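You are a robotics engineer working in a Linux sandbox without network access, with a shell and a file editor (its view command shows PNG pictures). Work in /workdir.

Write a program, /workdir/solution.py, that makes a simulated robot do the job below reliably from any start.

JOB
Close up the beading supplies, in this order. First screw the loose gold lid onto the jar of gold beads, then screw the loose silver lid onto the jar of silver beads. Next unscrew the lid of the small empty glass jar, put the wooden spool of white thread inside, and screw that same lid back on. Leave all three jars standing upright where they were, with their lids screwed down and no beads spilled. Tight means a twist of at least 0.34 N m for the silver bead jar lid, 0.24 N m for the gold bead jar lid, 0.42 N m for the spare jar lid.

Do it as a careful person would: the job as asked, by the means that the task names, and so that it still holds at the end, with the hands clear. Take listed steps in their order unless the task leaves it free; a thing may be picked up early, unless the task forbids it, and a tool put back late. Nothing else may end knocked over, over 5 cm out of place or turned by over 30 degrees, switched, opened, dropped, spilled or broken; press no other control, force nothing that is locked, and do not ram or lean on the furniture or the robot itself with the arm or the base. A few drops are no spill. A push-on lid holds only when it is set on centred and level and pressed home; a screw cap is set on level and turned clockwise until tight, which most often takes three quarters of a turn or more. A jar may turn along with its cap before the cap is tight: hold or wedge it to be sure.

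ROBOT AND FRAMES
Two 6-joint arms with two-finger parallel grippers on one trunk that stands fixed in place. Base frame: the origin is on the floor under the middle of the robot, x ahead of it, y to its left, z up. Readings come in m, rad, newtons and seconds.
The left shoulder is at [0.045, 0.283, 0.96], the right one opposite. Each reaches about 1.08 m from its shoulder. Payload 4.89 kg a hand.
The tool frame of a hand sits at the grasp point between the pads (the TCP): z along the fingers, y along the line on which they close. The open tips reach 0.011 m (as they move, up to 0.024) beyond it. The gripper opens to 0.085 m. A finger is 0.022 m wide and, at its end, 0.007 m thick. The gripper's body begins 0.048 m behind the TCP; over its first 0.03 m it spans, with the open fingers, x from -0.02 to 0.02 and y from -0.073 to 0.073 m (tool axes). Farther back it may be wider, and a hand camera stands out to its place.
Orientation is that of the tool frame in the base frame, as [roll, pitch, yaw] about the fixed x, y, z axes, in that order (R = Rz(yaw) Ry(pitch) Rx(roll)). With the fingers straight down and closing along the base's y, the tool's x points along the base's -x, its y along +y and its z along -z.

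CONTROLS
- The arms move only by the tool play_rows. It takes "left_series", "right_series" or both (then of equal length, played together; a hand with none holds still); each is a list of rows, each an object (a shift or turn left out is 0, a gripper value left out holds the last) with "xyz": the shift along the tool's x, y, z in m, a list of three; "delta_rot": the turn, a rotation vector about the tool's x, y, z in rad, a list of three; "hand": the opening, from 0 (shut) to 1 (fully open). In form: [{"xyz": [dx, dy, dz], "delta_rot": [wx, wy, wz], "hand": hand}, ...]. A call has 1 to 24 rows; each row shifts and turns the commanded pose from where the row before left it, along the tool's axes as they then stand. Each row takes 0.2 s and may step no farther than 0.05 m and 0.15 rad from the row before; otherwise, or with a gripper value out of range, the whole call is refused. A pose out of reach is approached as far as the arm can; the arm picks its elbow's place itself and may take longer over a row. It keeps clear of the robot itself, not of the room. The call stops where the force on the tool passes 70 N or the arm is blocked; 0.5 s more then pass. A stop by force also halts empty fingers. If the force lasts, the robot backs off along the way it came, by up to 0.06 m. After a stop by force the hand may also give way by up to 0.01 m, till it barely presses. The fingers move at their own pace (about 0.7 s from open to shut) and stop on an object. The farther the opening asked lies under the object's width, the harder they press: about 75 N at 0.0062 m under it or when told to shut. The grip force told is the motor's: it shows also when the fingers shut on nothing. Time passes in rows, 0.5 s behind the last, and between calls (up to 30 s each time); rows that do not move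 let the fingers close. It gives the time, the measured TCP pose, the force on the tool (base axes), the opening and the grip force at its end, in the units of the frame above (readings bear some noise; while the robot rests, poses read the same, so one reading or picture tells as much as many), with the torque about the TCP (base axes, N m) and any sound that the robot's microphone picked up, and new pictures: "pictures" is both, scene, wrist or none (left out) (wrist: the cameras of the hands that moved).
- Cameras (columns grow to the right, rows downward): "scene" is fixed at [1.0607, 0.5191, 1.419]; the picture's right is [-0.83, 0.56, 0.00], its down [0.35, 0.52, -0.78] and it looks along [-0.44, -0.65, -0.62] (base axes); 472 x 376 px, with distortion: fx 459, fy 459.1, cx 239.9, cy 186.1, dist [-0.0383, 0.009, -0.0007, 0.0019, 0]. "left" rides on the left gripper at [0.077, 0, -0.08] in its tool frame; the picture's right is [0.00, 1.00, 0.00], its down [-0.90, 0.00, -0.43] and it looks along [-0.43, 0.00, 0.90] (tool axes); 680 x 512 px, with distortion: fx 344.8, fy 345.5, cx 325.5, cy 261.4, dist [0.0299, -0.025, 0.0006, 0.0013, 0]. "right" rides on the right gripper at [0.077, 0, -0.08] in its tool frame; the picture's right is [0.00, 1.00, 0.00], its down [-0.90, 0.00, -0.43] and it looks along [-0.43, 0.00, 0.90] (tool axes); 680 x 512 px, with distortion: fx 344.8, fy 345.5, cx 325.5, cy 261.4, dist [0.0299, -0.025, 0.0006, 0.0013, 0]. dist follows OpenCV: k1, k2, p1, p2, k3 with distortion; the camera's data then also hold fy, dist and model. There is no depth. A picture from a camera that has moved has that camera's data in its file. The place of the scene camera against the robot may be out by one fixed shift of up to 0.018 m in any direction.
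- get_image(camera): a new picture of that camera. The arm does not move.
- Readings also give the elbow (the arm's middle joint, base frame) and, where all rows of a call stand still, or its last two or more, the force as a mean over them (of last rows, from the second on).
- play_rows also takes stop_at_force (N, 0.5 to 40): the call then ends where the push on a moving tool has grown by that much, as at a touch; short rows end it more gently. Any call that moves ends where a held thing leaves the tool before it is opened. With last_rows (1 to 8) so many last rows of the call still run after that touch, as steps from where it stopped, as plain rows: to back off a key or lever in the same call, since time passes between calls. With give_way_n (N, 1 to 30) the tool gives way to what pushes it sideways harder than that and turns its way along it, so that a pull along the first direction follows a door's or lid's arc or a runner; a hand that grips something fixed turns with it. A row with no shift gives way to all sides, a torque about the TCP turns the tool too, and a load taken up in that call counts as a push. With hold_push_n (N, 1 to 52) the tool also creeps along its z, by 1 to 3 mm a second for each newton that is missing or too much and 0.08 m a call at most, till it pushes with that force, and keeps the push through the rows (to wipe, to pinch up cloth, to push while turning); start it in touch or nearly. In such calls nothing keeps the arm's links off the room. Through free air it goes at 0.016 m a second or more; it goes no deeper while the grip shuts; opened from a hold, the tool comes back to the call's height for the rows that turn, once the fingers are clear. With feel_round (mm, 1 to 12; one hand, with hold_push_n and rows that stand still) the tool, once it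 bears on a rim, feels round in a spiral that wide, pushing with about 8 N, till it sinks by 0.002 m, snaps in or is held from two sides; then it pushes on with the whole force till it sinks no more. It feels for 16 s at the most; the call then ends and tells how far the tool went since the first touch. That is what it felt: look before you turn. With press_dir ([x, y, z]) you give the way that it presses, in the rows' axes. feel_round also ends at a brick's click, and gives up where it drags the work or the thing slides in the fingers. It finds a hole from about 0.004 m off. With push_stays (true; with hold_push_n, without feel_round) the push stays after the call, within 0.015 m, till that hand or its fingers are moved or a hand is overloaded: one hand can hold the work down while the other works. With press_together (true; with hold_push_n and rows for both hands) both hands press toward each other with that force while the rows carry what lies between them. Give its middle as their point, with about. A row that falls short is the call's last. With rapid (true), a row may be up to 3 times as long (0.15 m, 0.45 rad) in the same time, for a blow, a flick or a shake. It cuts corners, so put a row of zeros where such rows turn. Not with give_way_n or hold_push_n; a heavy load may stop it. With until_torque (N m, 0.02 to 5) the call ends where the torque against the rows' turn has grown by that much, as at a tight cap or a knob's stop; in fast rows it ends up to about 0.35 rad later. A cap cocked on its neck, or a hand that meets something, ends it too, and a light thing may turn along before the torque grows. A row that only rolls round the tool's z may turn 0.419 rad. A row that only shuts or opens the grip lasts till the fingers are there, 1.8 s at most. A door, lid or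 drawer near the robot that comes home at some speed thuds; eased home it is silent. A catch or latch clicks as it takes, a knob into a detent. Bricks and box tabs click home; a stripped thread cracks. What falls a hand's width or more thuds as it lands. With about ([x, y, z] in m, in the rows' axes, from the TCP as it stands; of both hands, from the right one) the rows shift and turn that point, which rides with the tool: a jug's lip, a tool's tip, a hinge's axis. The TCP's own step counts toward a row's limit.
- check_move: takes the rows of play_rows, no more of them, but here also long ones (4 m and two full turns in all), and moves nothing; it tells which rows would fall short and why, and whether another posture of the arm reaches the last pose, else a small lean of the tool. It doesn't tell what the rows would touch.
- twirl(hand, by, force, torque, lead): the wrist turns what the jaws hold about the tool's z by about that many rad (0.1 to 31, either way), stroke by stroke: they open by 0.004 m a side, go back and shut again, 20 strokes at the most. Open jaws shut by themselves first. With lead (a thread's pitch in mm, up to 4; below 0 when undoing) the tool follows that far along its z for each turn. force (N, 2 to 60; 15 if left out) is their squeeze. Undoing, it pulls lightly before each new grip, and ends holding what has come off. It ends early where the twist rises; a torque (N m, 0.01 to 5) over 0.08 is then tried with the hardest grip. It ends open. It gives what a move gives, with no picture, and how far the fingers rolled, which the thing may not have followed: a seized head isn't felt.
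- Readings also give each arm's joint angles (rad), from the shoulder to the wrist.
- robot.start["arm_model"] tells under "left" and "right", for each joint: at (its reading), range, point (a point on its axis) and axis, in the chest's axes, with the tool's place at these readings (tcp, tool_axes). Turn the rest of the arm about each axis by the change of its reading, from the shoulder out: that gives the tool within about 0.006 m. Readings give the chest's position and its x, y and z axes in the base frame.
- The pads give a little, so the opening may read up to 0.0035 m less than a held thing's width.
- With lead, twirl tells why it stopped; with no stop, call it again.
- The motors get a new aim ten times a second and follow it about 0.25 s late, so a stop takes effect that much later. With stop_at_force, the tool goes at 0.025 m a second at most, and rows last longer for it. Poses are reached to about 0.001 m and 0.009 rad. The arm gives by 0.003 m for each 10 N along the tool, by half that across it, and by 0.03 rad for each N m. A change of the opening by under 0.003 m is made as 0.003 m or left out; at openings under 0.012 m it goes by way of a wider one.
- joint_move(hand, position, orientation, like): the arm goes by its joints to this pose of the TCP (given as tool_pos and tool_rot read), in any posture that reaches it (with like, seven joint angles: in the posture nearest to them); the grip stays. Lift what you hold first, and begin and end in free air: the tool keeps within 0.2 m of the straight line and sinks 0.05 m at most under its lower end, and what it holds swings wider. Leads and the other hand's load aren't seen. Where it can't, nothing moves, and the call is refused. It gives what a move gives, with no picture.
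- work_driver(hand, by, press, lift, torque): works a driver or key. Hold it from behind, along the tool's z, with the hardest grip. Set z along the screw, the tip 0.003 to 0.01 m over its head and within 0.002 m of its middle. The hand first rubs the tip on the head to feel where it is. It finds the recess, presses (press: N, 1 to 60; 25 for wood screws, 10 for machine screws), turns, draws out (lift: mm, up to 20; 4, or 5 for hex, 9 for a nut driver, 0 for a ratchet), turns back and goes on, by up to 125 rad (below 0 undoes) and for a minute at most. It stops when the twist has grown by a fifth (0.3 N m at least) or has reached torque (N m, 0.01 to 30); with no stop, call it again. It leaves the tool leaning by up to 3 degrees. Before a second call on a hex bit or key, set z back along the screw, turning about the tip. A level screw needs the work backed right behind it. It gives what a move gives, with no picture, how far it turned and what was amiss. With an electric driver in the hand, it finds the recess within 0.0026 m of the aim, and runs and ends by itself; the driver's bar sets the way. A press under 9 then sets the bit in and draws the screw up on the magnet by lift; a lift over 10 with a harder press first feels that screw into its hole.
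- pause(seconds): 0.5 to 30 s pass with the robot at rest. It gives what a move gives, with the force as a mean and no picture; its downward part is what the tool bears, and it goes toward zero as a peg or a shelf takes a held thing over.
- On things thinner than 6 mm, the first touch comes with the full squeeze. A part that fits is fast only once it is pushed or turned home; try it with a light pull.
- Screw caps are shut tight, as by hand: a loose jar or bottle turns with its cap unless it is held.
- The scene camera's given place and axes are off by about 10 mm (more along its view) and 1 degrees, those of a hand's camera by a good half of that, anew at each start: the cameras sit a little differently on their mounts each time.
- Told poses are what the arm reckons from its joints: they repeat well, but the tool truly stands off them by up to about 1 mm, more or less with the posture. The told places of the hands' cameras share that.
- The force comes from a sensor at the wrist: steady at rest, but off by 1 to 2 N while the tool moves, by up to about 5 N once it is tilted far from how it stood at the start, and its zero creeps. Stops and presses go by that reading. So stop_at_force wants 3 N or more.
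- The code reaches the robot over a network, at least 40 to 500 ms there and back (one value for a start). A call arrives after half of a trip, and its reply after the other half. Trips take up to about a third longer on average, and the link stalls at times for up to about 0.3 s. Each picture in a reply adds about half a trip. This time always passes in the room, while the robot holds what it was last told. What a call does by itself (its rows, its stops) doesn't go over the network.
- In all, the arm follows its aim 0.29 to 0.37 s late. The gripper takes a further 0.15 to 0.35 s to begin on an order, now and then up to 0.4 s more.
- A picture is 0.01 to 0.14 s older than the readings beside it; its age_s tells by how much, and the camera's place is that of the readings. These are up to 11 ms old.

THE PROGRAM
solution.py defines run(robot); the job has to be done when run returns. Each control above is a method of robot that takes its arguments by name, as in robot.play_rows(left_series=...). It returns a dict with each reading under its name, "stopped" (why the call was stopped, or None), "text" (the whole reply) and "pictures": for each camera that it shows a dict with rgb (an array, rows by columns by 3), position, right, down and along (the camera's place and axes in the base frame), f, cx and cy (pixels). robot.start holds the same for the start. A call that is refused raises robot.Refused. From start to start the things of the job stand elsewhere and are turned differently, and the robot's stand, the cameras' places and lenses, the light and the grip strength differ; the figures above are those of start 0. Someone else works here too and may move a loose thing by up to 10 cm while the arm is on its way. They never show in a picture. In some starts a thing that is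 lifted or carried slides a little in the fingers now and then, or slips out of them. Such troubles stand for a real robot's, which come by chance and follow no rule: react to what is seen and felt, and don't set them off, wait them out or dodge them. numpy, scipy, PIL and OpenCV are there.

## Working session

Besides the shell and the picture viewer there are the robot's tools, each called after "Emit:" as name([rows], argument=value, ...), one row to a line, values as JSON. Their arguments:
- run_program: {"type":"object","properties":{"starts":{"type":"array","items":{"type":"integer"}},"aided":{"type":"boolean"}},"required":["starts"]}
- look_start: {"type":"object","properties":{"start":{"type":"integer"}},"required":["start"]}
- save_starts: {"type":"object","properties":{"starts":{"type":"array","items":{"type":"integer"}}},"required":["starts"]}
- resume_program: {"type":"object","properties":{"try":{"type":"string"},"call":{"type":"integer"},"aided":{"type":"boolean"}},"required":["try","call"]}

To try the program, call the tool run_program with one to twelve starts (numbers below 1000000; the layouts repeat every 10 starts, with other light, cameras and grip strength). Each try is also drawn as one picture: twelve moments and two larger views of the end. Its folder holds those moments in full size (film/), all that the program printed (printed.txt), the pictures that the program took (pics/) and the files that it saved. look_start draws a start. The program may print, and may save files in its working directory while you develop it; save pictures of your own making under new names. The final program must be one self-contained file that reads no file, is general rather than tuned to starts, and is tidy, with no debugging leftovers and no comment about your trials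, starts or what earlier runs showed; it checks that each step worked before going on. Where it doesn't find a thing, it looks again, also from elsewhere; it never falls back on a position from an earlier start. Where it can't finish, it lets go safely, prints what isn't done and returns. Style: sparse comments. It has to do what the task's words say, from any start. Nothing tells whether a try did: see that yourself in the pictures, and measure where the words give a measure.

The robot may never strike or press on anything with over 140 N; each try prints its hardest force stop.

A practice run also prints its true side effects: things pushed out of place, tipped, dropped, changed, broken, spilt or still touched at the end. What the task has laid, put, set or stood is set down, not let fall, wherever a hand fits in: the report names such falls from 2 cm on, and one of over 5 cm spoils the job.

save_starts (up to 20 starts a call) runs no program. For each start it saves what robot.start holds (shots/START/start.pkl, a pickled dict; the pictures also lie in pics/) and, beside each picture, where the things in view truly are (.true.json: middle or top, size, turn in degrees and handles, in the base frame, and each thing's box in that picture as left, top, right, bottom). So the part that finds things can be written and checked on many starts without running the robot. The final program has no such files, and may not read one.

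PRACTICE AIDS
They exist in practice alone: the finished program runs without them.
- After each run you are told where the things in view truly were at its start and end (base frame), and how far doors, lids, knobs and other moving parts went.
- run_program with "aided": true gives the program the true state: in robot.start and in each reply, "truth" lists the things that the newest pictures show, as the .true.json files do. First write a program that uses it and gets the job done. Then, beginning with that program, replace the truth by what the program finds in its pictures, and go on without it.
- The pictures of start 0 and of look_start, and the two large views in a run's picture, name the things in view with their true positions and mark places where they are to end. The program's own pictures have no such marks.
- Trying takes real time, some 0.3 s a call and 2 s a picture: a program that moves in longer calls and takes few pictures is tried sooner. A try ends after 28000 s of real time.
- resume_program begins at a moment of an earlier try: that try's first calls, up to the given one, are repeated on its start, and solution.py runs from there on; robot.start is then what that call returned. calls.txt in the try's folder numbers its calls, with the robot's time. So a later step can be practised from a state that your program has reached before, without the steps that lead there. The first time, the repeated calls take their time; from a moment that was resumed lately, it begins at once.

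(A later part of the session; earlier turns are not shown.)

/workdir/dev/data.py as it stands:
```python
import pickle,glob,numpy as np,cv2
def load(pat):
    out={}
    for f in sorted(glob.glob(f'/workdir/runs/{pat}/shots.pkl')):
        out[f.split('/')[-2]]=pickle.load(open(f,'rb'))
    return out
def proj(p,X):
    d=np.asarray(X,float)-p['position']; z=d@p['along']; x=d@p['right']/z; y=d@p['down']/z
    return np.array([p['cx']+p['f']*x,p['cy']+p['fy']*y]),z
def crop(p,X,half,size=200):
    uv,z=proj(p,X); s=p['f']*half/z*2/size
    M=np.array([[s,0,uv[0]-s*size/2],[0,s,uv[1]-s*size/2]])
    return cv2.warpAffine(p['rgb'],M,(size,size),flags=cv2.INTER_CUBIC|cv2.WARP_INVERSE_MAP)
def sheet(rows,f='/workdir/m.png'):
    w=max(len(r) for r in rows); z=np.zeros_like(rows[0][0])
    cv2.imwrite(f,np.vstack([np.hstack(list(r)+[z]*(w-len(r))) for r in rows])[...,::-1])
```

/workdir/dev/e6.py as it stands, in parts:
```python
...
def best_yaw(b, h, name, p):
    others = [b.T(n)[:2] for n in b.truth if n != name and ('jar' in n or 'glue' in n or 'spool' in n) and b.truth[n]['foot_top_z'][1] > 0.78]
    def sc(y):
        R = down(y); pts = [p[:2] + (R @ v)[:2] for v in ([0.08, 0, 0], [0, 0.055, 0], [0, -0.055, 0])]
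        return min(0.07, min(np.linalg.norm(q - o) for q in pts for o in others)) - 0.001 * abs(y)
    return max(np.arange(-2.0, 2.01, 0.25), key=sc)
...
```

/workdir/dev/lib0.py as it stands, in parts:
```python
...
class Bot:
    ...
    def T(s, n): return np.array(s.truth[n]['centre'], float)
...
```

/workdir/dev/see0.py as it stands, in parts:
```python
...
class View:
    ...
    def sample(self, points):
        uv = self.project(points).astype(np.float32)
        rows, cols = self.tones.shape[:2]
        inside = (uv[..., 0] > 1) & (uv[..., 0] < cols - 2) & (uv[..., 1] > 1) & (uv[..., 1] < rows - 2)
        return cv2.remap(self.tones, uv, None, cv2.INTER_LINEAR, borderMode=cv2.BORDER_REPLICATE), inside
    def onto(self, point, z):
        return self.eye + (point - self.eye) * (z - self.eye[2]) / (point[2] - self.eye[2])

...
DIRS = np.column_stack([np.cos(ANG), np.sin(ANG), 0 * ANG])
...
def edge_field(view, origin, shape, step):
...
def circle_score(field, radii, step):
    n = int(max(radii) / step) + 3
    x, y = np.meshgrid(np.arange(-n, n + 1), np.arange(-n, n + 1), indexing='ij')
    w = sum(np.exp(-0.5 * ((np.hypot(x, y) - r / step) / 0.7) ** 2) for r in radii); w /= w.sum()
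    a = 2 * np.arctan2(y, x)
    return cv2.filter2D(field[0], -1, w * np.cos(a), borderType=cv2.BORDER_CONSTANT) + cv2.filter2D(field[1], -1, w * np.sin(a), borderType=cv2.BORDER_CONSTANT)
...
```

View /workdir/m.png

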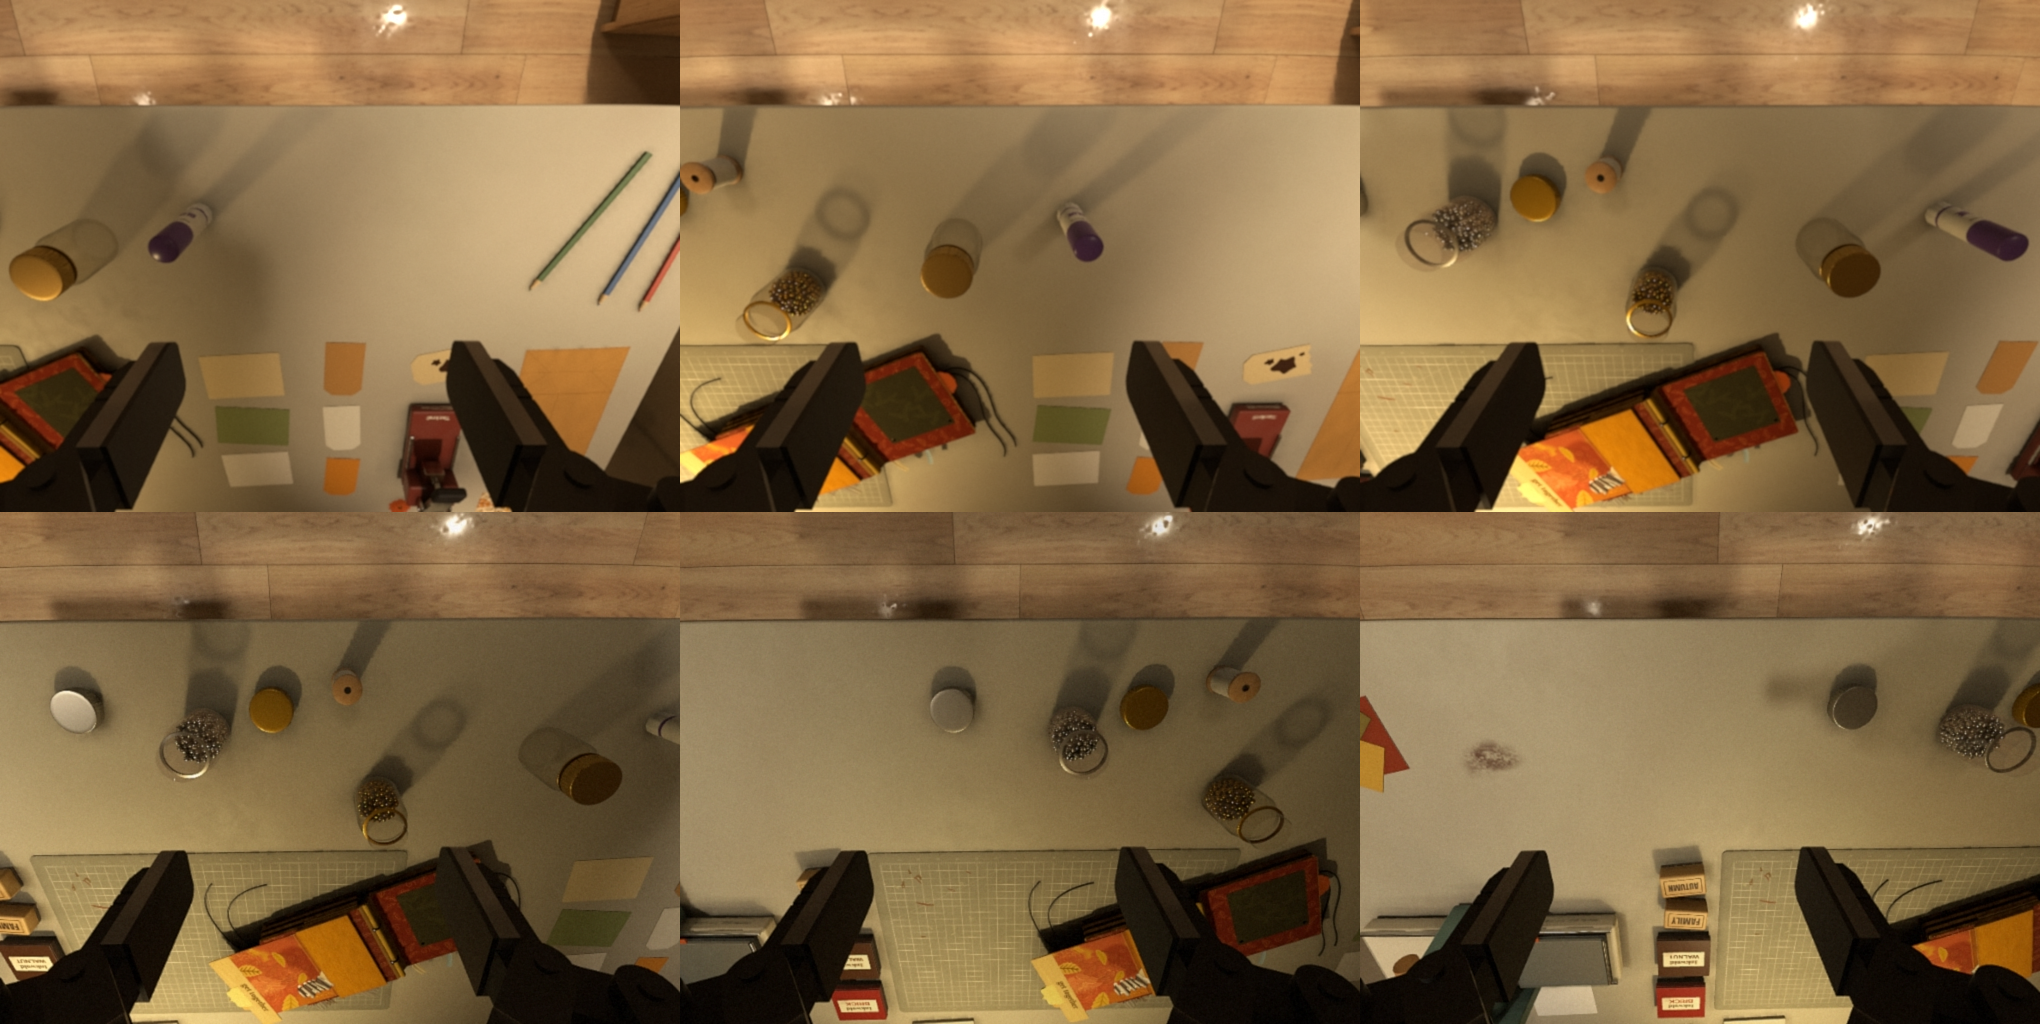

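View /workdir/start0/pics/000_scene.png

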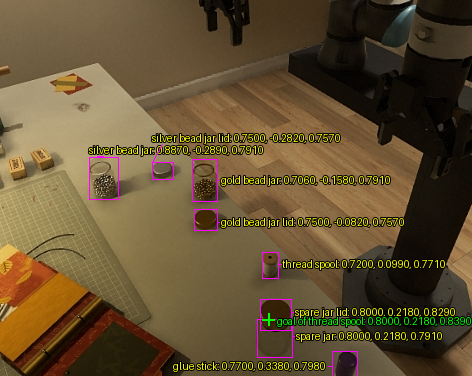

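```bash
cd /workdir/dev; cat > t.py <<'E'
from data import *
D=load('007*')
rows=[]
for n,dz in (('silver bead jar lid',0.0075),('gold bead jar lid',0.0075),('silver bead jar',0.01),('gold bead jar',0.01),('thread spool',0.02),('spare jar',0.02),('glue stick',0.03)):
    row=[]
    for k,v in D.items():
        vs=[p for p in v if p['tag']=='survey' and n in p['truth']]
        best=sorted(vs,key=lambda p:abs(p['position'][1]-p['truth'][n]['centre'][1]))[1 if int(k[-1])%2 else 0]
        row.append(crop(best,np.array(best['truth'][n]['centre'])+[0,0,dz],0.06,170))
    rows.append(row)
sheet(rows)
E
python3 t.py
```

```text
(no output)
```

View /workdir/m.png

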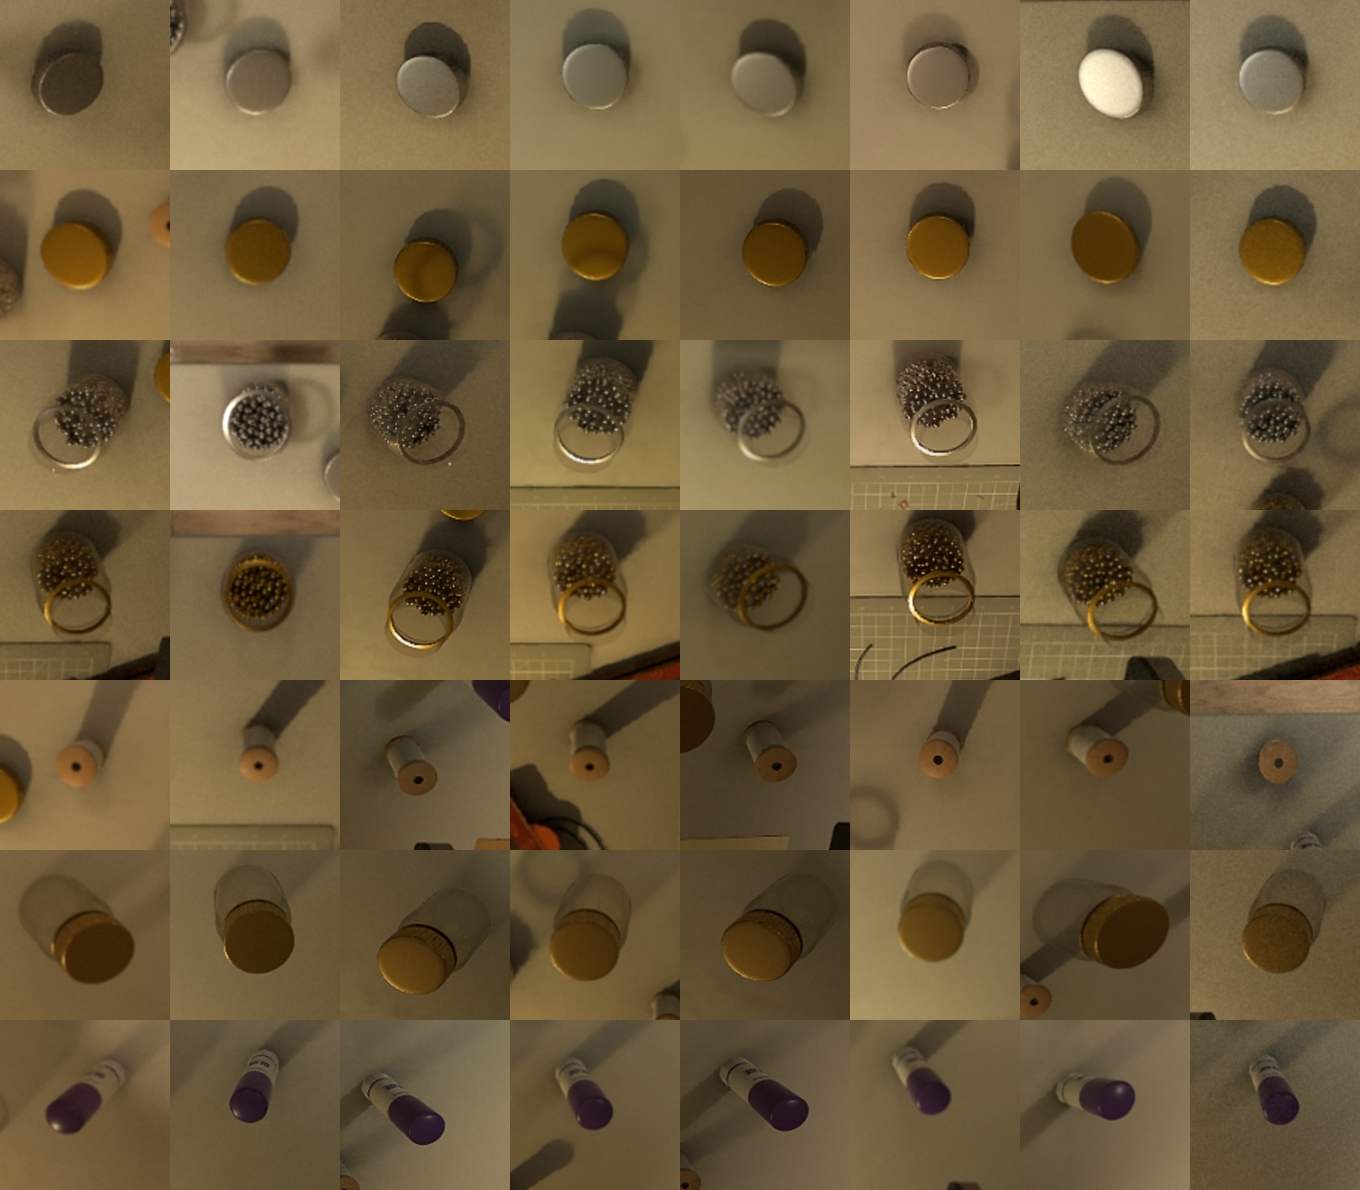

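```bash
cd /workdir/dev; cat > t.py <<'E'
from data import *
from see0 import *
import time
from scipy.ndimage import maximum_filter
D=load('007*')
FIX=pickle.load(open('fix.pkl','rb'))
print(list(FIX.items())[:2])
SH={'lid':(0.7645,[0.0228]),'cap':(0.8358,[0.0225]),'ring':(0.821,[0.0195,0.023]),'spool':(0.793,[0.014])}
def disc(r0,r1,n=4):
    return DIRS[::4,None]*np.linspace(r0,r1,n)[None,:,None]
def feats(v,c,r):
    t,ins=v.sample(c+disc(0.45*r,0.8*r)); t=t.reshape(-1,3)
    g,gi=v.sample(np.array([c[0],c[1],0.75])+disc(0.05,0.1)); g=np.median(g[gi],0) if gi.any() else np.zeros(3)
    h,_=v.sample(c+disc(0,0.12*r)); 
    ix=np.stack(np.meshgrid(np.linspace(-.014,.014,15),np.linspace(-.014,.014,15),[0]),-1)[:,:,0]
    p,_=v.sample(np.array([c[0],c[1],0.772])+ix); 
    rough=np.median(abs(p[...,0]-cv2.blur(p[...,0],(3,3))))
    q,_=v.sample(c+ix*r/0.023); rin=np.median(abs(q[...,0]-cv2.blur(q[...,0],(3,3))))
    return np.r_[np.median(t,0)-g,np.std(t[:,0]),np.median(h[...,0])-np.median(t[:,0]),rin*10,rough*10,np.median(p.reshape(-1,3),0)-g]
out=[]
for k,vs in D.items():
  for p in vs:
    if p['tag']!='survey': continue
    v=View(p); t0=time.time()
    for sh,(z,rr) in SH.items():
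        step=0.0012; o=np.array([v.eye[0]-0.07,v.eye[1]-0.3,z]); F=edge_field(v,o,(340,500),step)
        S=np.max([circle_score(F,[r*s for r in rr],step) for s in (0.95,1,1.05)],0)
        for i,j in zip(*np.nonzero((S==maximum_filter(S,15))&(S>0.3))):
            c=F[2][i,j]
            lab='-'
            for n,t in p['truth'].items():
                if ('jar' in n or 'spool' in n) and np.linalg.norm(np.array(t['centre'][:2])-v.onto(c,t['foot_top_z'][1] if not n.endswith('jar') else 0.821)[:2])<0.02 and n!='spare jar': lab=n
            out.append((sh,lab,k,S[i,j],feats(v,c,rr[-1]),c))
pickle.dump(out,open('/tmp/c.pkl','wb'))
import collections
G=collections.defaultdict(list)
for o in out: G[o[:2]].append(np.r_[o[3],o[4]])
np.set_printoptions(precision=2)
print('S, dlum, dRB, dRG, std, hole, rin, rough, plum,pRB,pRG')
for k in sorted(G):
    a=np.array(G[k]); print(k,len(a)); print('   ',a.min(0)); print('   ',np.median(a,0)); print('   ',a.max(0))
E
time python3 t.py
```

```text
[(('007_start21', 'right'), array([ 0.0021, -0.005 , -0.0067, -0.018 ,  0.0169,  0.0078])), (('007_start21', 'left'), array([ 0.0023, -0.0011,  0.0034,  0.0039,  0.009 ,  0.0042]))]
S, dlum, dRB, dRG, std, hole, rin, rough, plum,pRB,pRG
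('cap', '-') 1056
    [ 0.3  -1.93 -0.21 -0.3   0.01 -1.31  0.02  0.01 -1.61 -0.16 -0.14]
    [ 0.35 -0.29  0.03  0.03  0.09  0.    0.14  0.08 -0.01  0.   -0.  ]
    [0.77 0.9  1.43 1.12 0.7  0.93 1.56 0.75 0.79 0.83 1.  ]
('cap', 'gold bead jar') 26
    [ 0.72 -0.91  0.02  0.02  0.15 -0.71  0.1   0.63 -1.    0.24  0.17]
    [ 0.8  -0.2   0.08  0.05  0.28  0.11  0.23  0.97 -0.85  0.31  0.21]
    [ 0.95 -0.03  0.56  0.32  0.46  0.28  1.89  1.72 -0.66  0.57  0.33]
('cap', 'gold bead jar lid') 30
    [ 0.35 -1.03  0.79  0.29  0.11 -0.1   0.08  0.02 -0.68 -0.12 -0.08]
    [ 0.81 -0.69  0.89  0.34  0.17 -0.01  0.15  0.13 -0.12 -0.   -0.  ]
    [ 0.92 -0.08  0.97  0.39  0.37  0.07  0.33  0.32  0.06  0.91  0.33]
('cap', 'silver bead jar') 26
    [ 0.45 -0.62 -0.01  0.01  0.13 -0.36  0.09  0.22 -0.74 -0.08  0.  ]
    [ 0.6  -0.17  0.02  0.04  0.28 -0.    0.29  0.77 -0.49 -0.    0.04]
    [ 0.73 -0.01  0.04  0.06  0.39  0.14  1.55  1.26 -0.22  0.07  0.12]
('cap', 'silver bead jar lid') 26
    [ 0.35 -0.79 -0.23 -0.15  0.08 -0.05  0.04  0.02 -0.46 -0.1  -0.06]
    [ 0.69 -0.3  -0.07 -0.02  0.2   0.01  0.11  0.08 -0.08 -0.01 -0.  ]
    [0.81 0.44 0.05 0.06 0.63 0.2  0.41 0.24 0.08 0.05 0.05]
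('cap', 'spare jar lid') 33
    [ 0.35 -1.07  0.5   0.27  0.01 -0.2   0.04  0.03 -0.82  0.02  0.01]
    [ 0.91 -0.76  0.58  0.34  0.06  0.    0.08  0.11 -0.21  0.06  0.03]
    [ 0.97 -0.06  0.67  0.39  0.29  0.39  0.36  0.22 -0.11  0.62  0.34]
('cap', 'thread spool') 15
    [ 0.3  -0.4  -0.1  -0.07  0.11 -0.31  0.07  0.04 -0.77 -0.07 -0.06]
    [ 0.39 -0.2   0.02  0.02  0.22 -0.15  0.22  0.12 -0.21  0.01  0.01]
    [ 0.51  0.09  0.13  0.08  0.3   0.09  0.35  0.3  -0.    0.58  0.38]
('lid', '-') 752
    [ 0.3  -1.67 -0.25 -0.12  0.01 -1.31  0.02  0.02 -1.68 -0.27 -0.14]
    [ 0.36 -0.38  0.01  0.02  0.12 -0.01  0.12  0.14 -0.36  0.01  0.04]
    [0.72 0.88 0.86 1.11 0.75 0.9  1.62 1.68 0.89 0.89 1.15]
('lid', 'gold bead jar') 24
    [ 0.46 -1.    0.01  0.01  0.06 -0.85  0.04  0.05 -0.99  0.01  0.01]
    [ 0.77 -0.12  0.06  0.04  0.25  0.02  0.09  0.14 -0.08  0.05  0.03]
    [0.89 0.04 0.54 0.33 0.5  0.21 1.63 1.64 0.04 0.53 0.35]
('lid', 'gold bead jar lid') 33
    [ 0.42 -1.02 -0.12 -0.07  0.02 -0.34  0.04  0.05 -1.02  0.05  0.02]
    [ 0.95 -0.67  0.91  0.35  0.07 -0.01  0.1   0.1  -0.69  0.92  0.35]
    [ 0.98 -0.14  0.99  0.39  0.25  0.04  0.23  0.26 -0.12  0.99  0.4 ]
('lid', 'silver bead jar') 29
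    [ 0.32 -0.84 -0.05 -0.01  0.12 -0.98  0.06  0.05 -0.82 -0.03  0.  ]
    [ 0.64 -0.15  0.01  0.03  0.27 -0.03  0.18  0.15 -0.12  0.01  0.03]
    [0.76 0.02 0.03 0.05 0.46 0.08 1.86 1.65 0.04 0.03 0.05]
('lid', 'silver bead jar lid') 32
    [ 0.43 -0.77 -0.22 -0.14  0.03 -0.31  0.01  0.02 -0.77 -0.21 -0.14]
    [ 0.79 -0.37 -0.08 -0.03  0.08 -0.    0.06  0.07 -0.37 -0.08 -0.02]
    [0.98 0.58 0.04 0.06 0.47 0.16 0.24 0.21 0.61 0.04 0.06]
('lid', 'spare jar lid') 39
    [ 0.36 -0.87  0.5   0.26  0.01 -0.16  0.03  0.03 -0.89  0.5   0.26]
    [ 0.5  -0.72  0.58  0.33  0.06  0.    0.09  0.08 -0.75  0.59  0.33]
    [ 0.78 -0.15  0.66  0.38  0.28  0.17  0.22  0.23 -0.11  0.66  0.38]
('lid', 'thread spool') 18
    [ 0.3  -0.36 -0.01 -0.    0.12 -0.24  0.04  0.03 -0.36  0.02  0.01]
    [ 0.38 -0.22  0.08  0.1   0.2  -0.04  0.21  0.19 -0.23  0.26  0.26]
    [0.56 0.09 0.2  0.19 0.28 0.1  0.35 0.3  0.11 0.34 0.29]
('ring', '-') 539
    [ 0.3  -2.01 -0.16 -0.3   0.01 -1.3   0.02  0.01 -1.53 -0.15 -0.12]
    [ 0.36 -0.35  0.03  0.03  0.14  0.    0.14  0.08 -0.06  0.   -0.  ]
    [0.75 0.63 1.29 1.16 0.7  0.75 1.47 0.94 0.79 0.85 1.  ]
('ring', 'gold bead jar') 27
    [ 0.62 -0.94  0.02  0.02  0.09 -0.77  0.08  0.65 -1.07  0.26  0.17]
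    [ 0.77 -0.21  0.07  0.04  0.26  0.1   0.19  1.24 -0.9   0.32  0.23]
    [ 0.87 -0.04  0.55  0.31  0.48  0.29  1.92  1.85 -0.71  0.57  0.35]
('ring', 'gold bead jar lid') 30
    [ 0.35 -1.02  0.8   0.29  0.1  -0.13  0.06  0.03 -0.73 -0.04 -0.04]
    [ 0.87 -0.68  0.9   0.34  0.16 -0.02  0.13  0.16 -0.56  0.01  0.01]
    [ 0.91 -0.07  0.98  0.39  0.28  0.06  0.34  0.38  0.03  0.95  0.35]
('ring', 'silver bead jar') 23
    [ 0.48 -0.64 -0.01  0.02  0.13 -1.03  0.08  0.74 -0.79 -0.1  -0.02]
    [ 0.59 -0.13  0.02  0.03  0.25 -0.01  0.26  0.98 -0.58 -0.02  0.04]
    [ 0.72 -0.03  0.04  0.06  0.39  0.1   1.84  1.6  -0.43  0.06  0.11]
('ring', 'silver bead jar lid') 26
    [ 0.32 -0.79 -0.23 -0.15  0.08 -0.1   0.02  0.02 -0.62 -0.1  -0.05]
    [ 0.65 -0.32 -0.06 -0.01  0.21  0.    0.09  0.12 -0.22 -0.01 -0.  ]
    [0.74 0.55 0.04 0.05 0.52 0.23 0.33 0.26 0.06 0.04 0.04]
('ring', 'spare jar lid') 34
    [ 0.45 -1.06  0.5   0.27  0.01 -0.21  0.04  0.04 -0.82  0.01  0.01]
    [ 0.76 -0.78  0.58  0.33  0.05  0.    0.08  0.17 -0.49  0.27  0.24]
    [ 0.84 -0.09  0.66  0.39  0.28  0.38  0.29  0.37 -0.11  0.63  0.34]
('ring', 'thread spool') 11
    [ 0.3  -0.36 -0.03 -0.01  0.11 -0.23  0.06  0.07 -0.52 -0.12 -0.09]
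    [ 0.37 -0.26  0.03  0.03  0.23 -0.06  0.28  0.17 -0.22 -0.    0.  ]
    [ 0.52  0.08  0.12  0.07  0.3   0.07  0.37  0.32 -0.04  0.2   0.2 ]
('spool', '-') 1757
    [ 0.3  -1.98 -0.28 -0.3   0.01 -0.73  0.01  0.02 -1.63 -0.26 -0.15]
    [ 0.35 -0.1   0.01  0.01  0.06  0.02  0.06  0.14 -0.06  0.01  0.  ]
    [0.92 0.79 1.29 1.24 0.82 0.61 1.01 1.41 0.88 0.82 1.15]
('spool', 'gold bead jar') 39
    [ 0.33 -1.52 -0.    0.    0.03 -0.48  0.02  0.08 -1.48  0.02  0.02]
    [ 0.47 -0.1   0.05  0.03  0.12  0.01  0.05  0.47 -0.32  0.15  0.09]
    [ 0.59  0.06  0.57  0.42  0.38  0.07  1.53  1.74 -0.01  0.55  0.36]
('spool', 'gold bead jar lid') 47
    [ 0.39 -1.03  0.81  0.29  0.02 -0.04  0.03  0.07 -1.01 -0.02 -0.02]
    [ 0.47 -0.71  0.92  0.35  0.05  0.01  0.07  0.17 -0.67  0.86  0.34]
    [ 0.65 -0.08  0.99  0.4   0.21  0.1   0.26  0.34 -0.16  0.98  0.39]
('spool', 'silver bead jar') 40
    [ 0.3  -0.85 -0.08 -0.01  0.04 -0.46  0.02  0.14 -0.81 -0.1  -0.01]
    [ 0.38 -0.19  0.01  0.03  0.24  0.01  0.22  0.81 -0.43  0.    0.03]
    [ 0.52  0.05  0.03  0.06  0.38  0.38  1.52  1.64 -0.05  0.02  0.06]
('spool', 'silver bead jar lid') 35
    [ 0.34 -0.78 -0.23 -0.15  0.02 -0.03  0.01  0.04 -0.75 -0.22 -0.14]
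    [ 0.42 -0.38 -0.06 -0.01  0.04 -0.    0.04  0.14 -0.38 -0.04 -0.01]
    [0.54 0.65 0.05 0.06 0.23 0.17 0.19 0.43 0.57 0.04 0.05]
('spool', 'spare jar lid') 63
    [ 0.3  -0.99  0.49  0.26  0.01 -0.07  0.02  0.05 -0.88  0.39  0.23]
    [ 0.35 -0.79  0.59  0.34  0.03  0.    0.05  0.14 -0.72  0.58  0.31]
    [ 0.43 -0.07  0.68  0.39  0.16  0.05  0.17  0.4  -0.23  0.66  0.37]
('spool', 'thread spool') 27
    [ 0.31 -0.99 -0.1  -0.01  0.02 -1.14  0.07  0.12 -0.5  -0.03 -0.01]
    [ 0.9  -0.23  0.34  0.31  0.1  -0.98  0.1   0.22 -0.33  0.04  0.04]
    [ 0.93 -0.12  0.4   0.32  0.42  0.31  0.18  0.35 -0.04  0.29  0.28]
real	0m20.957s
user	0m19.190s
sys	0m2.079s
```

```bash
mkdir -p /workdir/dev/src; cd /workdir/dev; cat > src/a_things.py <<'E'
"""Screws the lids onto the two bead jars, then shuts the spool of thread in the spare jar.

One hand holds a jar from the side while the other works its lid from above. Things are found by their round tops
in the pictures of the hand cameras. When a step fails, both hands withdraw, look again and plan anew.
"""
import math
from contextlib import suppress
from dataclasses import dataclass
from functools import partial
from itertools import product
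from typing import NamedTuple

import cv2
import numpy as np
from scipy.ndimage import gaussian_filter1d, maximum_filter
from scipy.optimize import least_squares
from scipy.spatial.transform import Rotation

TIGHT = {"gold": 0.24, "silver": 0.34, "spare": 0.42}
SIDE = {"left": 1, "right": -1}
OTHER = {"left": "right", "right": "left"}
UP = np.array([0.0, 0.0, 1.0])
OPENING = 0.085


class Trouble(Exception):
    """A step did not go as planned."""


class Shape(NamedTuple):
    """An upright cylinder, and the circle on it that the cameras look for. Heights are above the table."""
    radius: float
    height: float
    grip_height: float
    circle_radius: float
    circle_height: float


LID = Shape(0.023, 0.015, 0.003, 0.0226, 0.0145)
OPEN_JAR = Shape(0.027, 0.083, 0.033, 0.0212, 0.071)
CAPPED_JAR = Shape(0.027, 0.086, 0.033, 0.0225, 0.0858)
SPOOL = Shape(0.014, 0.043, 0.036, 0.014, 0.043)
GLUE_STICK = Shape(0.014, 0.1, 0.0, 0.012, 0.095)


@dataclass(eq=False)
class Thing:
    name: str
    shape: Shape
    colour: str
    beads: bool = False
    xy: np.ndarray = None
    home: np.ndarray = None
    dropped: bool = False


def at(xy, z):
    return np.array([xy[0], xy[1], z], float)


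def heading(angle):
    return np.array([math.cos(angle), math.sin(angle), 0.0])


def wrap(angle):
    return (angle + math.pi) % math.tau - math.pi


def apart(a, b):
    return math.hypot(a[0] - b[0], a[1] - b[1])
E
cat > src/b_see.py <<'E'


# Seeing

TONES = np.array([[0.3, 0.5, 0.2], [0.8, 0.0, -0.8], [1.6, -1.6, 0.0]], np.float32)
SPOKES = np.array([heading(angle) for angle in np.linspace(0, math.tau, 120, endpoint=False)])
# Ranges of yellowness and redness, against those of the table.
TINTS = {"gold": ((0.17, 1.4), (0.1, 0.6)), "silver": ((-0.4, 0.15), (-0.25, 0.14)),
         "wood": ((0.15, 0.7), (0.17, 0.55)), "purple": ((-1.5, -0.2), (0.2, 1.5))}


class View:
    """A picture as lightness, yellowness and redness, with the camera that took it."""

    def __init__(self, hand, picture, mount):
        self.hand, self.picture = hand, picture
        smooth = cv2.GaussianBlur(np.asarray(picture["rgb"], np.float32), (0, 0), 0.6)
        self.tones = np.log(smooth + 12) @ TONES.T
        self.remount(mount)

    def remount(self, mount):
        """Corrects the told camera place by a shift and a turn in the camera's own axes."""
        axes = np.column_stack([self.picture[key] for key in ("right", "down", "along")]).astype(float)
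        self.eye = np.asarray(self.picture["position"], float) + axes @ mount[:3]
        self.axes = axes @ Rotation.from_rotvec(mount[3:]).as_matrix()

    def project(self, points):
        picture = self.picture
        local = (points - self.eye) @ self.axes
        x, y = np.clip(np.moveaxis(local[..., :2], -1, 0) / np.maximum(local[..., 2], 1e-3), -1.5, 1.5)
        k1, k2, p1, p2, k3 = picture.get("dist", np.zeros(5))
        rr = x * x + y * y
        gain = 1 + rr * (k1 + rr * (k2 + rr * k3))
        u = x * gain + 2 * p1 * x * y + p2 * (rr + 2 * x * x)
        v = y * gain + p1 * (rr + 2 * y * y) + 2 * p2 * x * y
        return np.stack([picture["cx"] + picture["f"] * u, picture["cy"] + picture.get("fy", picture["f"]) * v], -1)

    def sample(self, points):
        """The tones at a 2-d array of points, and which of the points are in the picture."""
        pixels = self.project(points).astype(np.float32)
        inside = ((pixels > 1) & (pixels < np.array(self.tones.shape[1::-1]) - 2)).all(-1)
        return cv2.remap(self.tones, pixels, None, cv2.INTER_LINEAR, borderMode=cv2.BORDER_REPLICATE), inside

    def typical(self, points):
        tones, inside = self.sample(points)
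        return np.median(tones[inside], 0) if inside.any() else np.full(3, np.nan)

    def roughness(self, points):
        lightness = self.sample(points)[0][..., 0]
        return np.median(abs(lightness - cv2.blur(lightness, (3, 3))))


def square(middle, half, step):
    line = np.arange(-round(half / step), round(half / step) + 1) * step
    return middle + np.stack(np.meshgrid(line, line, [0.0], indexing="ij"), -1)[:, :, 0]


def annulus(middle, inner, outer):
    return middle + SPOKES[::3, None] * np.linspace(inner, outer, 5)[:, None]


def circles(view, middle, reach, radii):
    """Middles and scores of the circles of these radii in a level plane, by how well edges run along them."""
    step = 0.001
    grid = square(middle, reach + 0.03, step)
    tones, inside = view.sample(grid)
    tones = cv2.GaussianBlur(tones, (0, 0), 0.8)
    gx, gy = cv2.Sobel(tones, -1, 0, 1, scale=1 / 8), cv2.Sobel(tones, -1, 1, 0, scale=1 / 8)
    weight = inside / ((gx * gx + gy * gy).sum(-1) + 0.018 ** 2)
    field = [((gx * gx - gy * gy).sum(-1) * weight).astype(np.float32),
             ((2 * gx * gy).sum(-1) * weight).astype(np.float32)]
    x, y, _ = np.moveaxis(square(np.zeros(3), 0.028, step), -1, 0)
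    score = 0
    for scale in (0.95, 1.0, 1.05):
        ring = sum(np.exp(-0.5 * ((np.hypot(x, y) - radius * scale) / (0.7 * step)) ** 2) for radius in radii)
        kernels = [ring / ring.sum() * wave(2 * np.arctan2(y, x)) for wave in (np.cos, np.sin)]
        score = np.maximum(score, sum(cv2.filter2D(part, -1, kernel, borderType=cv2.BORDER_CONSTANT)
                                      for part, kernel in zip(field, kernels)))
    peaks = (score == maximum_filter(score, 17)) & (score > 0.4) & (abs(grid - middle).max(-1) <= reach)
    return zip(grid[peaks], score[peaks])


def looks_like(view, thing, middle, table):
    radius = thing.shape.circle_radius
    ground = view.typical(annulus(at(middle, table), 0.045, 0.1))
    face = view.typical(annulus(middle, 0.45 * radius, 0.8 * radius))
    if thing.shape is not OPEN_JAR:
        tone, right = face, view.roughness(square(middle, 0.6 * radius, radius / 12)) < 0.035
        if thing.shape is SPOOL:
            right = np.linalg.norm(view.typical(annulus(middle, 0, 0.0015)) - face) > 0.25
    elif thing.beads:
        pile = square(at(middle, table + 0.022), 0.014, 0.002)
        tone, right = view.typical(pile), view.roughness(pile) > 0.045
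    else:
        tone = view.typical(annulus(middle, radius - 0.001, radius + 0.001))
        right = tone[1] - face[1] > 0.1
    return right and all(low < tint < high for tint, (low, high) in zip((tone - ground)[1:], TINTS[thing.colour]))


def refine(view, middle, shape):
    """Fits the shape's circle to a fraction of a millimetre. An open jar's circle is the band round its neck."""
    step, count, spokes = 0.0002, 45, np.arange(len(SPOKES))
    for shift, slack in ((0.002, 0.001), (0.0005, 0.001)):
        radii = shape.circle_radius + np.arange(-count, count + 1) * step
        tones, inside = view.sample(middle + SPOKES[:, None] * radii[:, None])
        tones = gaussian_filter1d(tones, 1.0, axis=0, mode="wrap")
        if shape is OPEN_JAR:
            tones = gaussian_filter1d(tones, 2.5, axis=1)
            edge = np.sqrt(np.maximum(((tones - np.roll(tones, 15, 1)) * (tones - np.roll(tones, -15, 1))).sum(-1), 0))
        else:
            edge = 8 * np.linalg.norm(gaussian_filter1d(tones, 1.5, axis=1, order=1), axis=-1)
        edge *= inside / (edge[:, 25:-25].max(1, keepdims=True) + 0.05)
        shifts = np.linspace(-shift, shift, 15)
        trials = np.array(list(product(shifts, shifts, np.linspace(-slack, slack, 11))))
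        whole, part = np.divmod((trials[:, :2] @ SPOKES[:, :2].T + trials[:, 2:]) / step + count, 1)
        whole = whole.astype(int)
        score = (edge[spokes, whole] * (1 - part) + edge[spokes, whole + 1] * part).mean(1)
        middle = middle + at(trials[score.argmax()], 0)
    return middle


def sightings(view, thing, near, reach, table):
    """(score, place) of all that looks like the thing within reach of a place, the best first."""
    shape = thing.shape
    radii = shape.circle_radius + np.array([-0.0017, 0.0018] if shape is OPEN_JAR else [0.0])
    found = [(score, middle) for middle, score in circles(view, at(near, table + shape.circle_height), reach, radii)
             if looks_like(view, thing, middle, table)]
    return sorted(found, key=lambda each: -each[0])


def measure(view, thing, near, reach, table):
    found = sightings(view, thing, near, reach, table)
    return refine(view, found[0][1], thing.shape)[:2] if found else None


def agreed_places(views, thing, table, tolerance):
    """(support, place) wherever several pictures show the thing at the same place, the best first."""
    seen = [sightings(view, thing, view.eye + 0.3 * view.axes[:, 2], 0.3, table) for view in views]
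    places = []
    for _, seed in (each for found in seen for each in found):
        votes = [next((each for each in found if apart(each[1], seed) < tolerance), None) for found in seen]
        votes = [vote for vote in votes if vote]
        if len(votes) > 1:
            weights = np.array([score for score, _ in votes]) ** 3
            places.append((weights.sum(), np.average([place[:2] for _, place in votes], 0, weights)))
    return sorted(places, key=lambda each: -each[0])


def fit_mount(views, things, table, mount):
    """The correction of a camera's mount under which all its pictures agree, and the misses that remain."""
    places = np.array([thing.xy for thing in things])
    for reach in (0.03, 0.006):
        seen = []
        for view, (index, thing) in product(views, enumerate(things)):
            view.remount(mount)
            xy = measure(view, thing, places[index], reach, table)
            if xy is not None:
                point = at(xy, table + thing.shape.circle_height)
                seen.append((view, index, point[2], view.project(point)))

        def misses(x):
            for each in views:
                each.remount(x[:6])
            pixels = [view.project(at(x[6 + 2 * index:], z)) - pixel for view, index, z, pixel in seen]
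            return np.r_[np.ravel(pixels) / 0.7, x[:3] / 0.02, x[3:6] / 0.03, (x[6:] - places.ravel()) / 0.05]

        x = np.r_[mount, places.ravel()]
        for loss in ("soft_l1", "cauchy"):
            x = least_squares(misses, x, x_scale=0.01, loss=loss).x
        errors = np.linalg.norm(misses(x)[:2 * len(seen)].reshape(-1, 2), axis=1)
        mount, places = x[:6], x[6:].reshape(-1, 2)
    return mount, [(view, things[index]) for (view, index, _, _), error in zip(seen, errors) if error < 3]
E
cat > h.py <<'E'
import glob,types,sys,pickle,numpy as np
src=''.join(open(f).read() for f in sorted(glob.glob('/workdir/dev/src/*.py')))
open('/workdir/dev/main.py','w').write(src)
from main import *
from data import load,crop,sheet,proj
np.set_printoptions(precision=4, suppress=True, linewidth=200)
def mk():
    return {'gold bead jar':Thing('gold jar',OPEN_JAR,'gold',True),'silver bead jar':Thing('silver jar',OPEN_JAR,'silver',True),
    'spare jar':Thing('spare jar',CAPPED_JAR,'gold'),'gold bead jar lid':Thing('gold lid',LID,'gold'),'silver bead jar lid':Thing('silver lid',LID,'silver'),
    'thread spool':Thing('spool',SPOOL,'wood'),'glue stick':Thing('glue',GLUE_STICK,'purple')}
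E
cat > t.py <<'E'
from h import *
import time
D=load('007*')
for k,ps in D.items():
    vs=[View(p['cam'],p,np.zeros(6)) for p in ps if p['tag']=='survey']; T=mk(); t0=time.time()
    s=''
    for n,t in T.items():
        pl=agreed_places(vs,t,0.75,0.025); tr=np.array(vs[-1].picture['truth'][n]['centre'][:2])
        good=max([w for w,p in pl if apart(p,tr)<0.025],default=0); bad=max([w for w,p in pl if apart(p,tr)>=0.025],default=0)
        s+=f"{t.name} {good:.2f}/{bad:.2f} e{1000*apart(pl[0][1],tr) if pl else -1:.0f} | "
    print(k[-2:],s,f'{time.time()-t0:.1f}s')
E
python3 t.py
```

```text
21 gold jar 2.02/0.00 e12 | silver jar 1.06/0.00 e12 | spare jar 3.08/0.98 e8 | gold lid 2.56/0.24 e8 | silver lid 1.59/0.90 e9 | spool 2.71/0.00 e9 | glue 0.94/0.00 e2 |  9.7s
22 gold jar 1.95/0.00 e5 | silver jar 0.56/0.00 e5 | spare jar 2.48/1.15 e4 | gold lid 3.04/0.31 e3 | silver lid 1.26/0.28 e4 | spool 1.98/0.00 e4 | glue 1.71/0.00 e8 |  10.4s
23 gold jar 2.09/0.00 e2 | silver jar 0.55/0.00 e6 | spare jar 2.37/0.67 e12 | gold lid 3.23/0.00 e7 | silver lid 2.11/0.93 e4 | spool 1.54/0.00 e10 | glue 0.72/0.00 e9 |  11.2s
24 gold jar 1.43/0.00 e3 | silver jar 0.80/0.00 e3 | spare jar 3.01/0.95 e1 | gold lid 2.60/0.32 e4 | silver lid 1.99/0.56 e7 | spool 1.36/0.00 e5 | glue 0.96/0.00 e4 |  10.8s
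25 gold jar 1.86/0.00 e3 | silver jar 0.42/0.00 e5 | spare jar 2.29/0.00 e6 | gold lid 3.40/0.00 e2 | silver lid 1.92/0.39 e2 | spool 1.50/0.24 e7 | glue 0.00/0.00 e-1 |  9.9s
26 gold jar 1.63/0.00 e16 | silver jar 0.64/0.00 e10 | spare jar 3.04/0.00 e11 | gold lid 2.52/1.02 e6 | silver lid 1.25/0.74 e6 | spool 2.22/0.19 e7 | glue 1.31/0.00 e11 |  10.1s
27 gold jar 1.24/0.00 e4 | silver jar 0.62/0.00 e4 | spare jar 2.35/0.89 e4 | gold lid 2.78/0.00 e5 | silver lid 2.04/0.82 e6 | spool 2.87/0.17 e4 | glue 1.37/0.00 e3 |  10.1s
28 gold jar 1.94/0.00 e8 | silver jar 0.81/0.00 e6 | spare jar 2.73/0.00 e6 | gold lid 2.48/0.36 e4 | silver lid 1.85/0.96 e4 | spool 2.30/0.00 e2 | glue 1.40/0.00 e5 |  10.3s
```

```bash
cd /workdir/dev; cat > t.py <<'E'
from h import *
D=load('007*'); rows=[]
for k,ps in D.items():
    vs=[View(p['cam'],p,np.zeros(6)) for p in ps if p['tag']=='survey']; T=mk()
    n='silver bead jar lid'; t=T[n]
    pl=agreed_places(vs,t,0.75,0.025); tr=np.array(vs[-1].picture['truth'][n]['centre'][:2])
    bad=[(w,p) for w,p in pl if apart(p,tr)>=0.025][:1]; row=[]
    for w,p in bad:
        for v in vs:
            f=sightings(v,t,p,0.025,0.75)
            if f:
                c=f[0][1]; im=crop(v.picture,c,0.05,130); g=v.typical(annulus(at(c,.75),.045,.1)); d=v.typical(annulus(c,0.01,0.018))-g
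                cv2.putText(im,f'{f[0][0]:.2f} {d[0]:.2f} {d[1]:.2f}',(2,12),0,0.38,(255,255,255)); row.append(im)
    row+= [np.zeros((130,130,3),np.uint8)]*(6-len(row))
    for v in vs:
        f=sightings(v,t,tr,0.025,0.75)
        if f:
            c=f[0][1]; im=crop(v.picture,c,0.05,130); g=v.typical(annulus(at(c,.75),.045,.1)); d=v.typical(annulus(c,0.01,0.018))-g
            cv2.putText(im,f'{f[0][0]:.2f} {d[0]:.2f} {d[1]:.2f}',(2,12),0,0.38,(255,255,255)); row.append(im)
    rows.append(row)
    n='glue stick'; tr=np.array(vs[-1].picture['truth'][n]['centre'][:2])
    for v in vs[::2]:
        for c,s in sorted(circles(v,at(tr,0.845),0.02,[0.012]),key=lambda a:-a[1])[:1]:
            print(k,round(s,2),v.typical(annulus(c,0.005,0.01))-v.typical(annulus(at(c,.75),.045,.1)),v.roughness(square(c,0.007,0.001)))
sheet(rows)
E
python3 t.py
```

```text
007_start21 0.71 [-0.8315 -0.1963  0.3747] 0.006211996
007_start21 0.79 [-0.7801 -0.2393  0.4265] 0.0048980713
007_start21 0.78 [-0.7428 -0.244   0.4193] 0.005366564
007_start22 0.51 [-0.7731 -0.2434  0.3613] 0.007971764
007_start22 0.87 [-0.827  -0.2258  0.3991] 0.006133795
007_start22 0.74 [-0.8019 -0.2267  0.445 ] 0.005549431
007_start23 0.9 [-1.0695 -0.1808  0.433 ] 0.008216143
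007_start23 0.83 [-0.7989 -0.2614  0.4318] 0.004714489
007_start24 0.76 [-0.8842 -0.1838  0.3737] 0.0056672096
007_start24 0.79 [-0.7978 -0.2132  0.436 ] 0.0055983067
007_start24 0.77 [-0.7453 -0.2184  0.4344] 0.004990816
007_start25 0.9 [-1.0147 -0.1766  0.4251] 0.0068597794
007_start25 0.83 [-0.7863 -0.2554  0.4503] 0.0050444603
007_start26 0.77 [-0.8094 -0.2408  0.3558] 0.0066273212
007_start26 0.76 [-0.7735 -0.272   0.4213] 0.0052056313
007_start27 0.93 [-0.841  -0.2725  0.4046] 0.0051515102
007_start27 0.84 [-0.8303 -0.2619  0.4334] 0.0059046745
007_start28 0.73 [-0.8205 -0.2133  0.3366] 0.016248465
007_start28 0.84 [-0.7725 -0.2352  0.4095] 0.014594793
007_start28 0.76 [-0.7327 -0.2328  0.4211] 0.016207695
```

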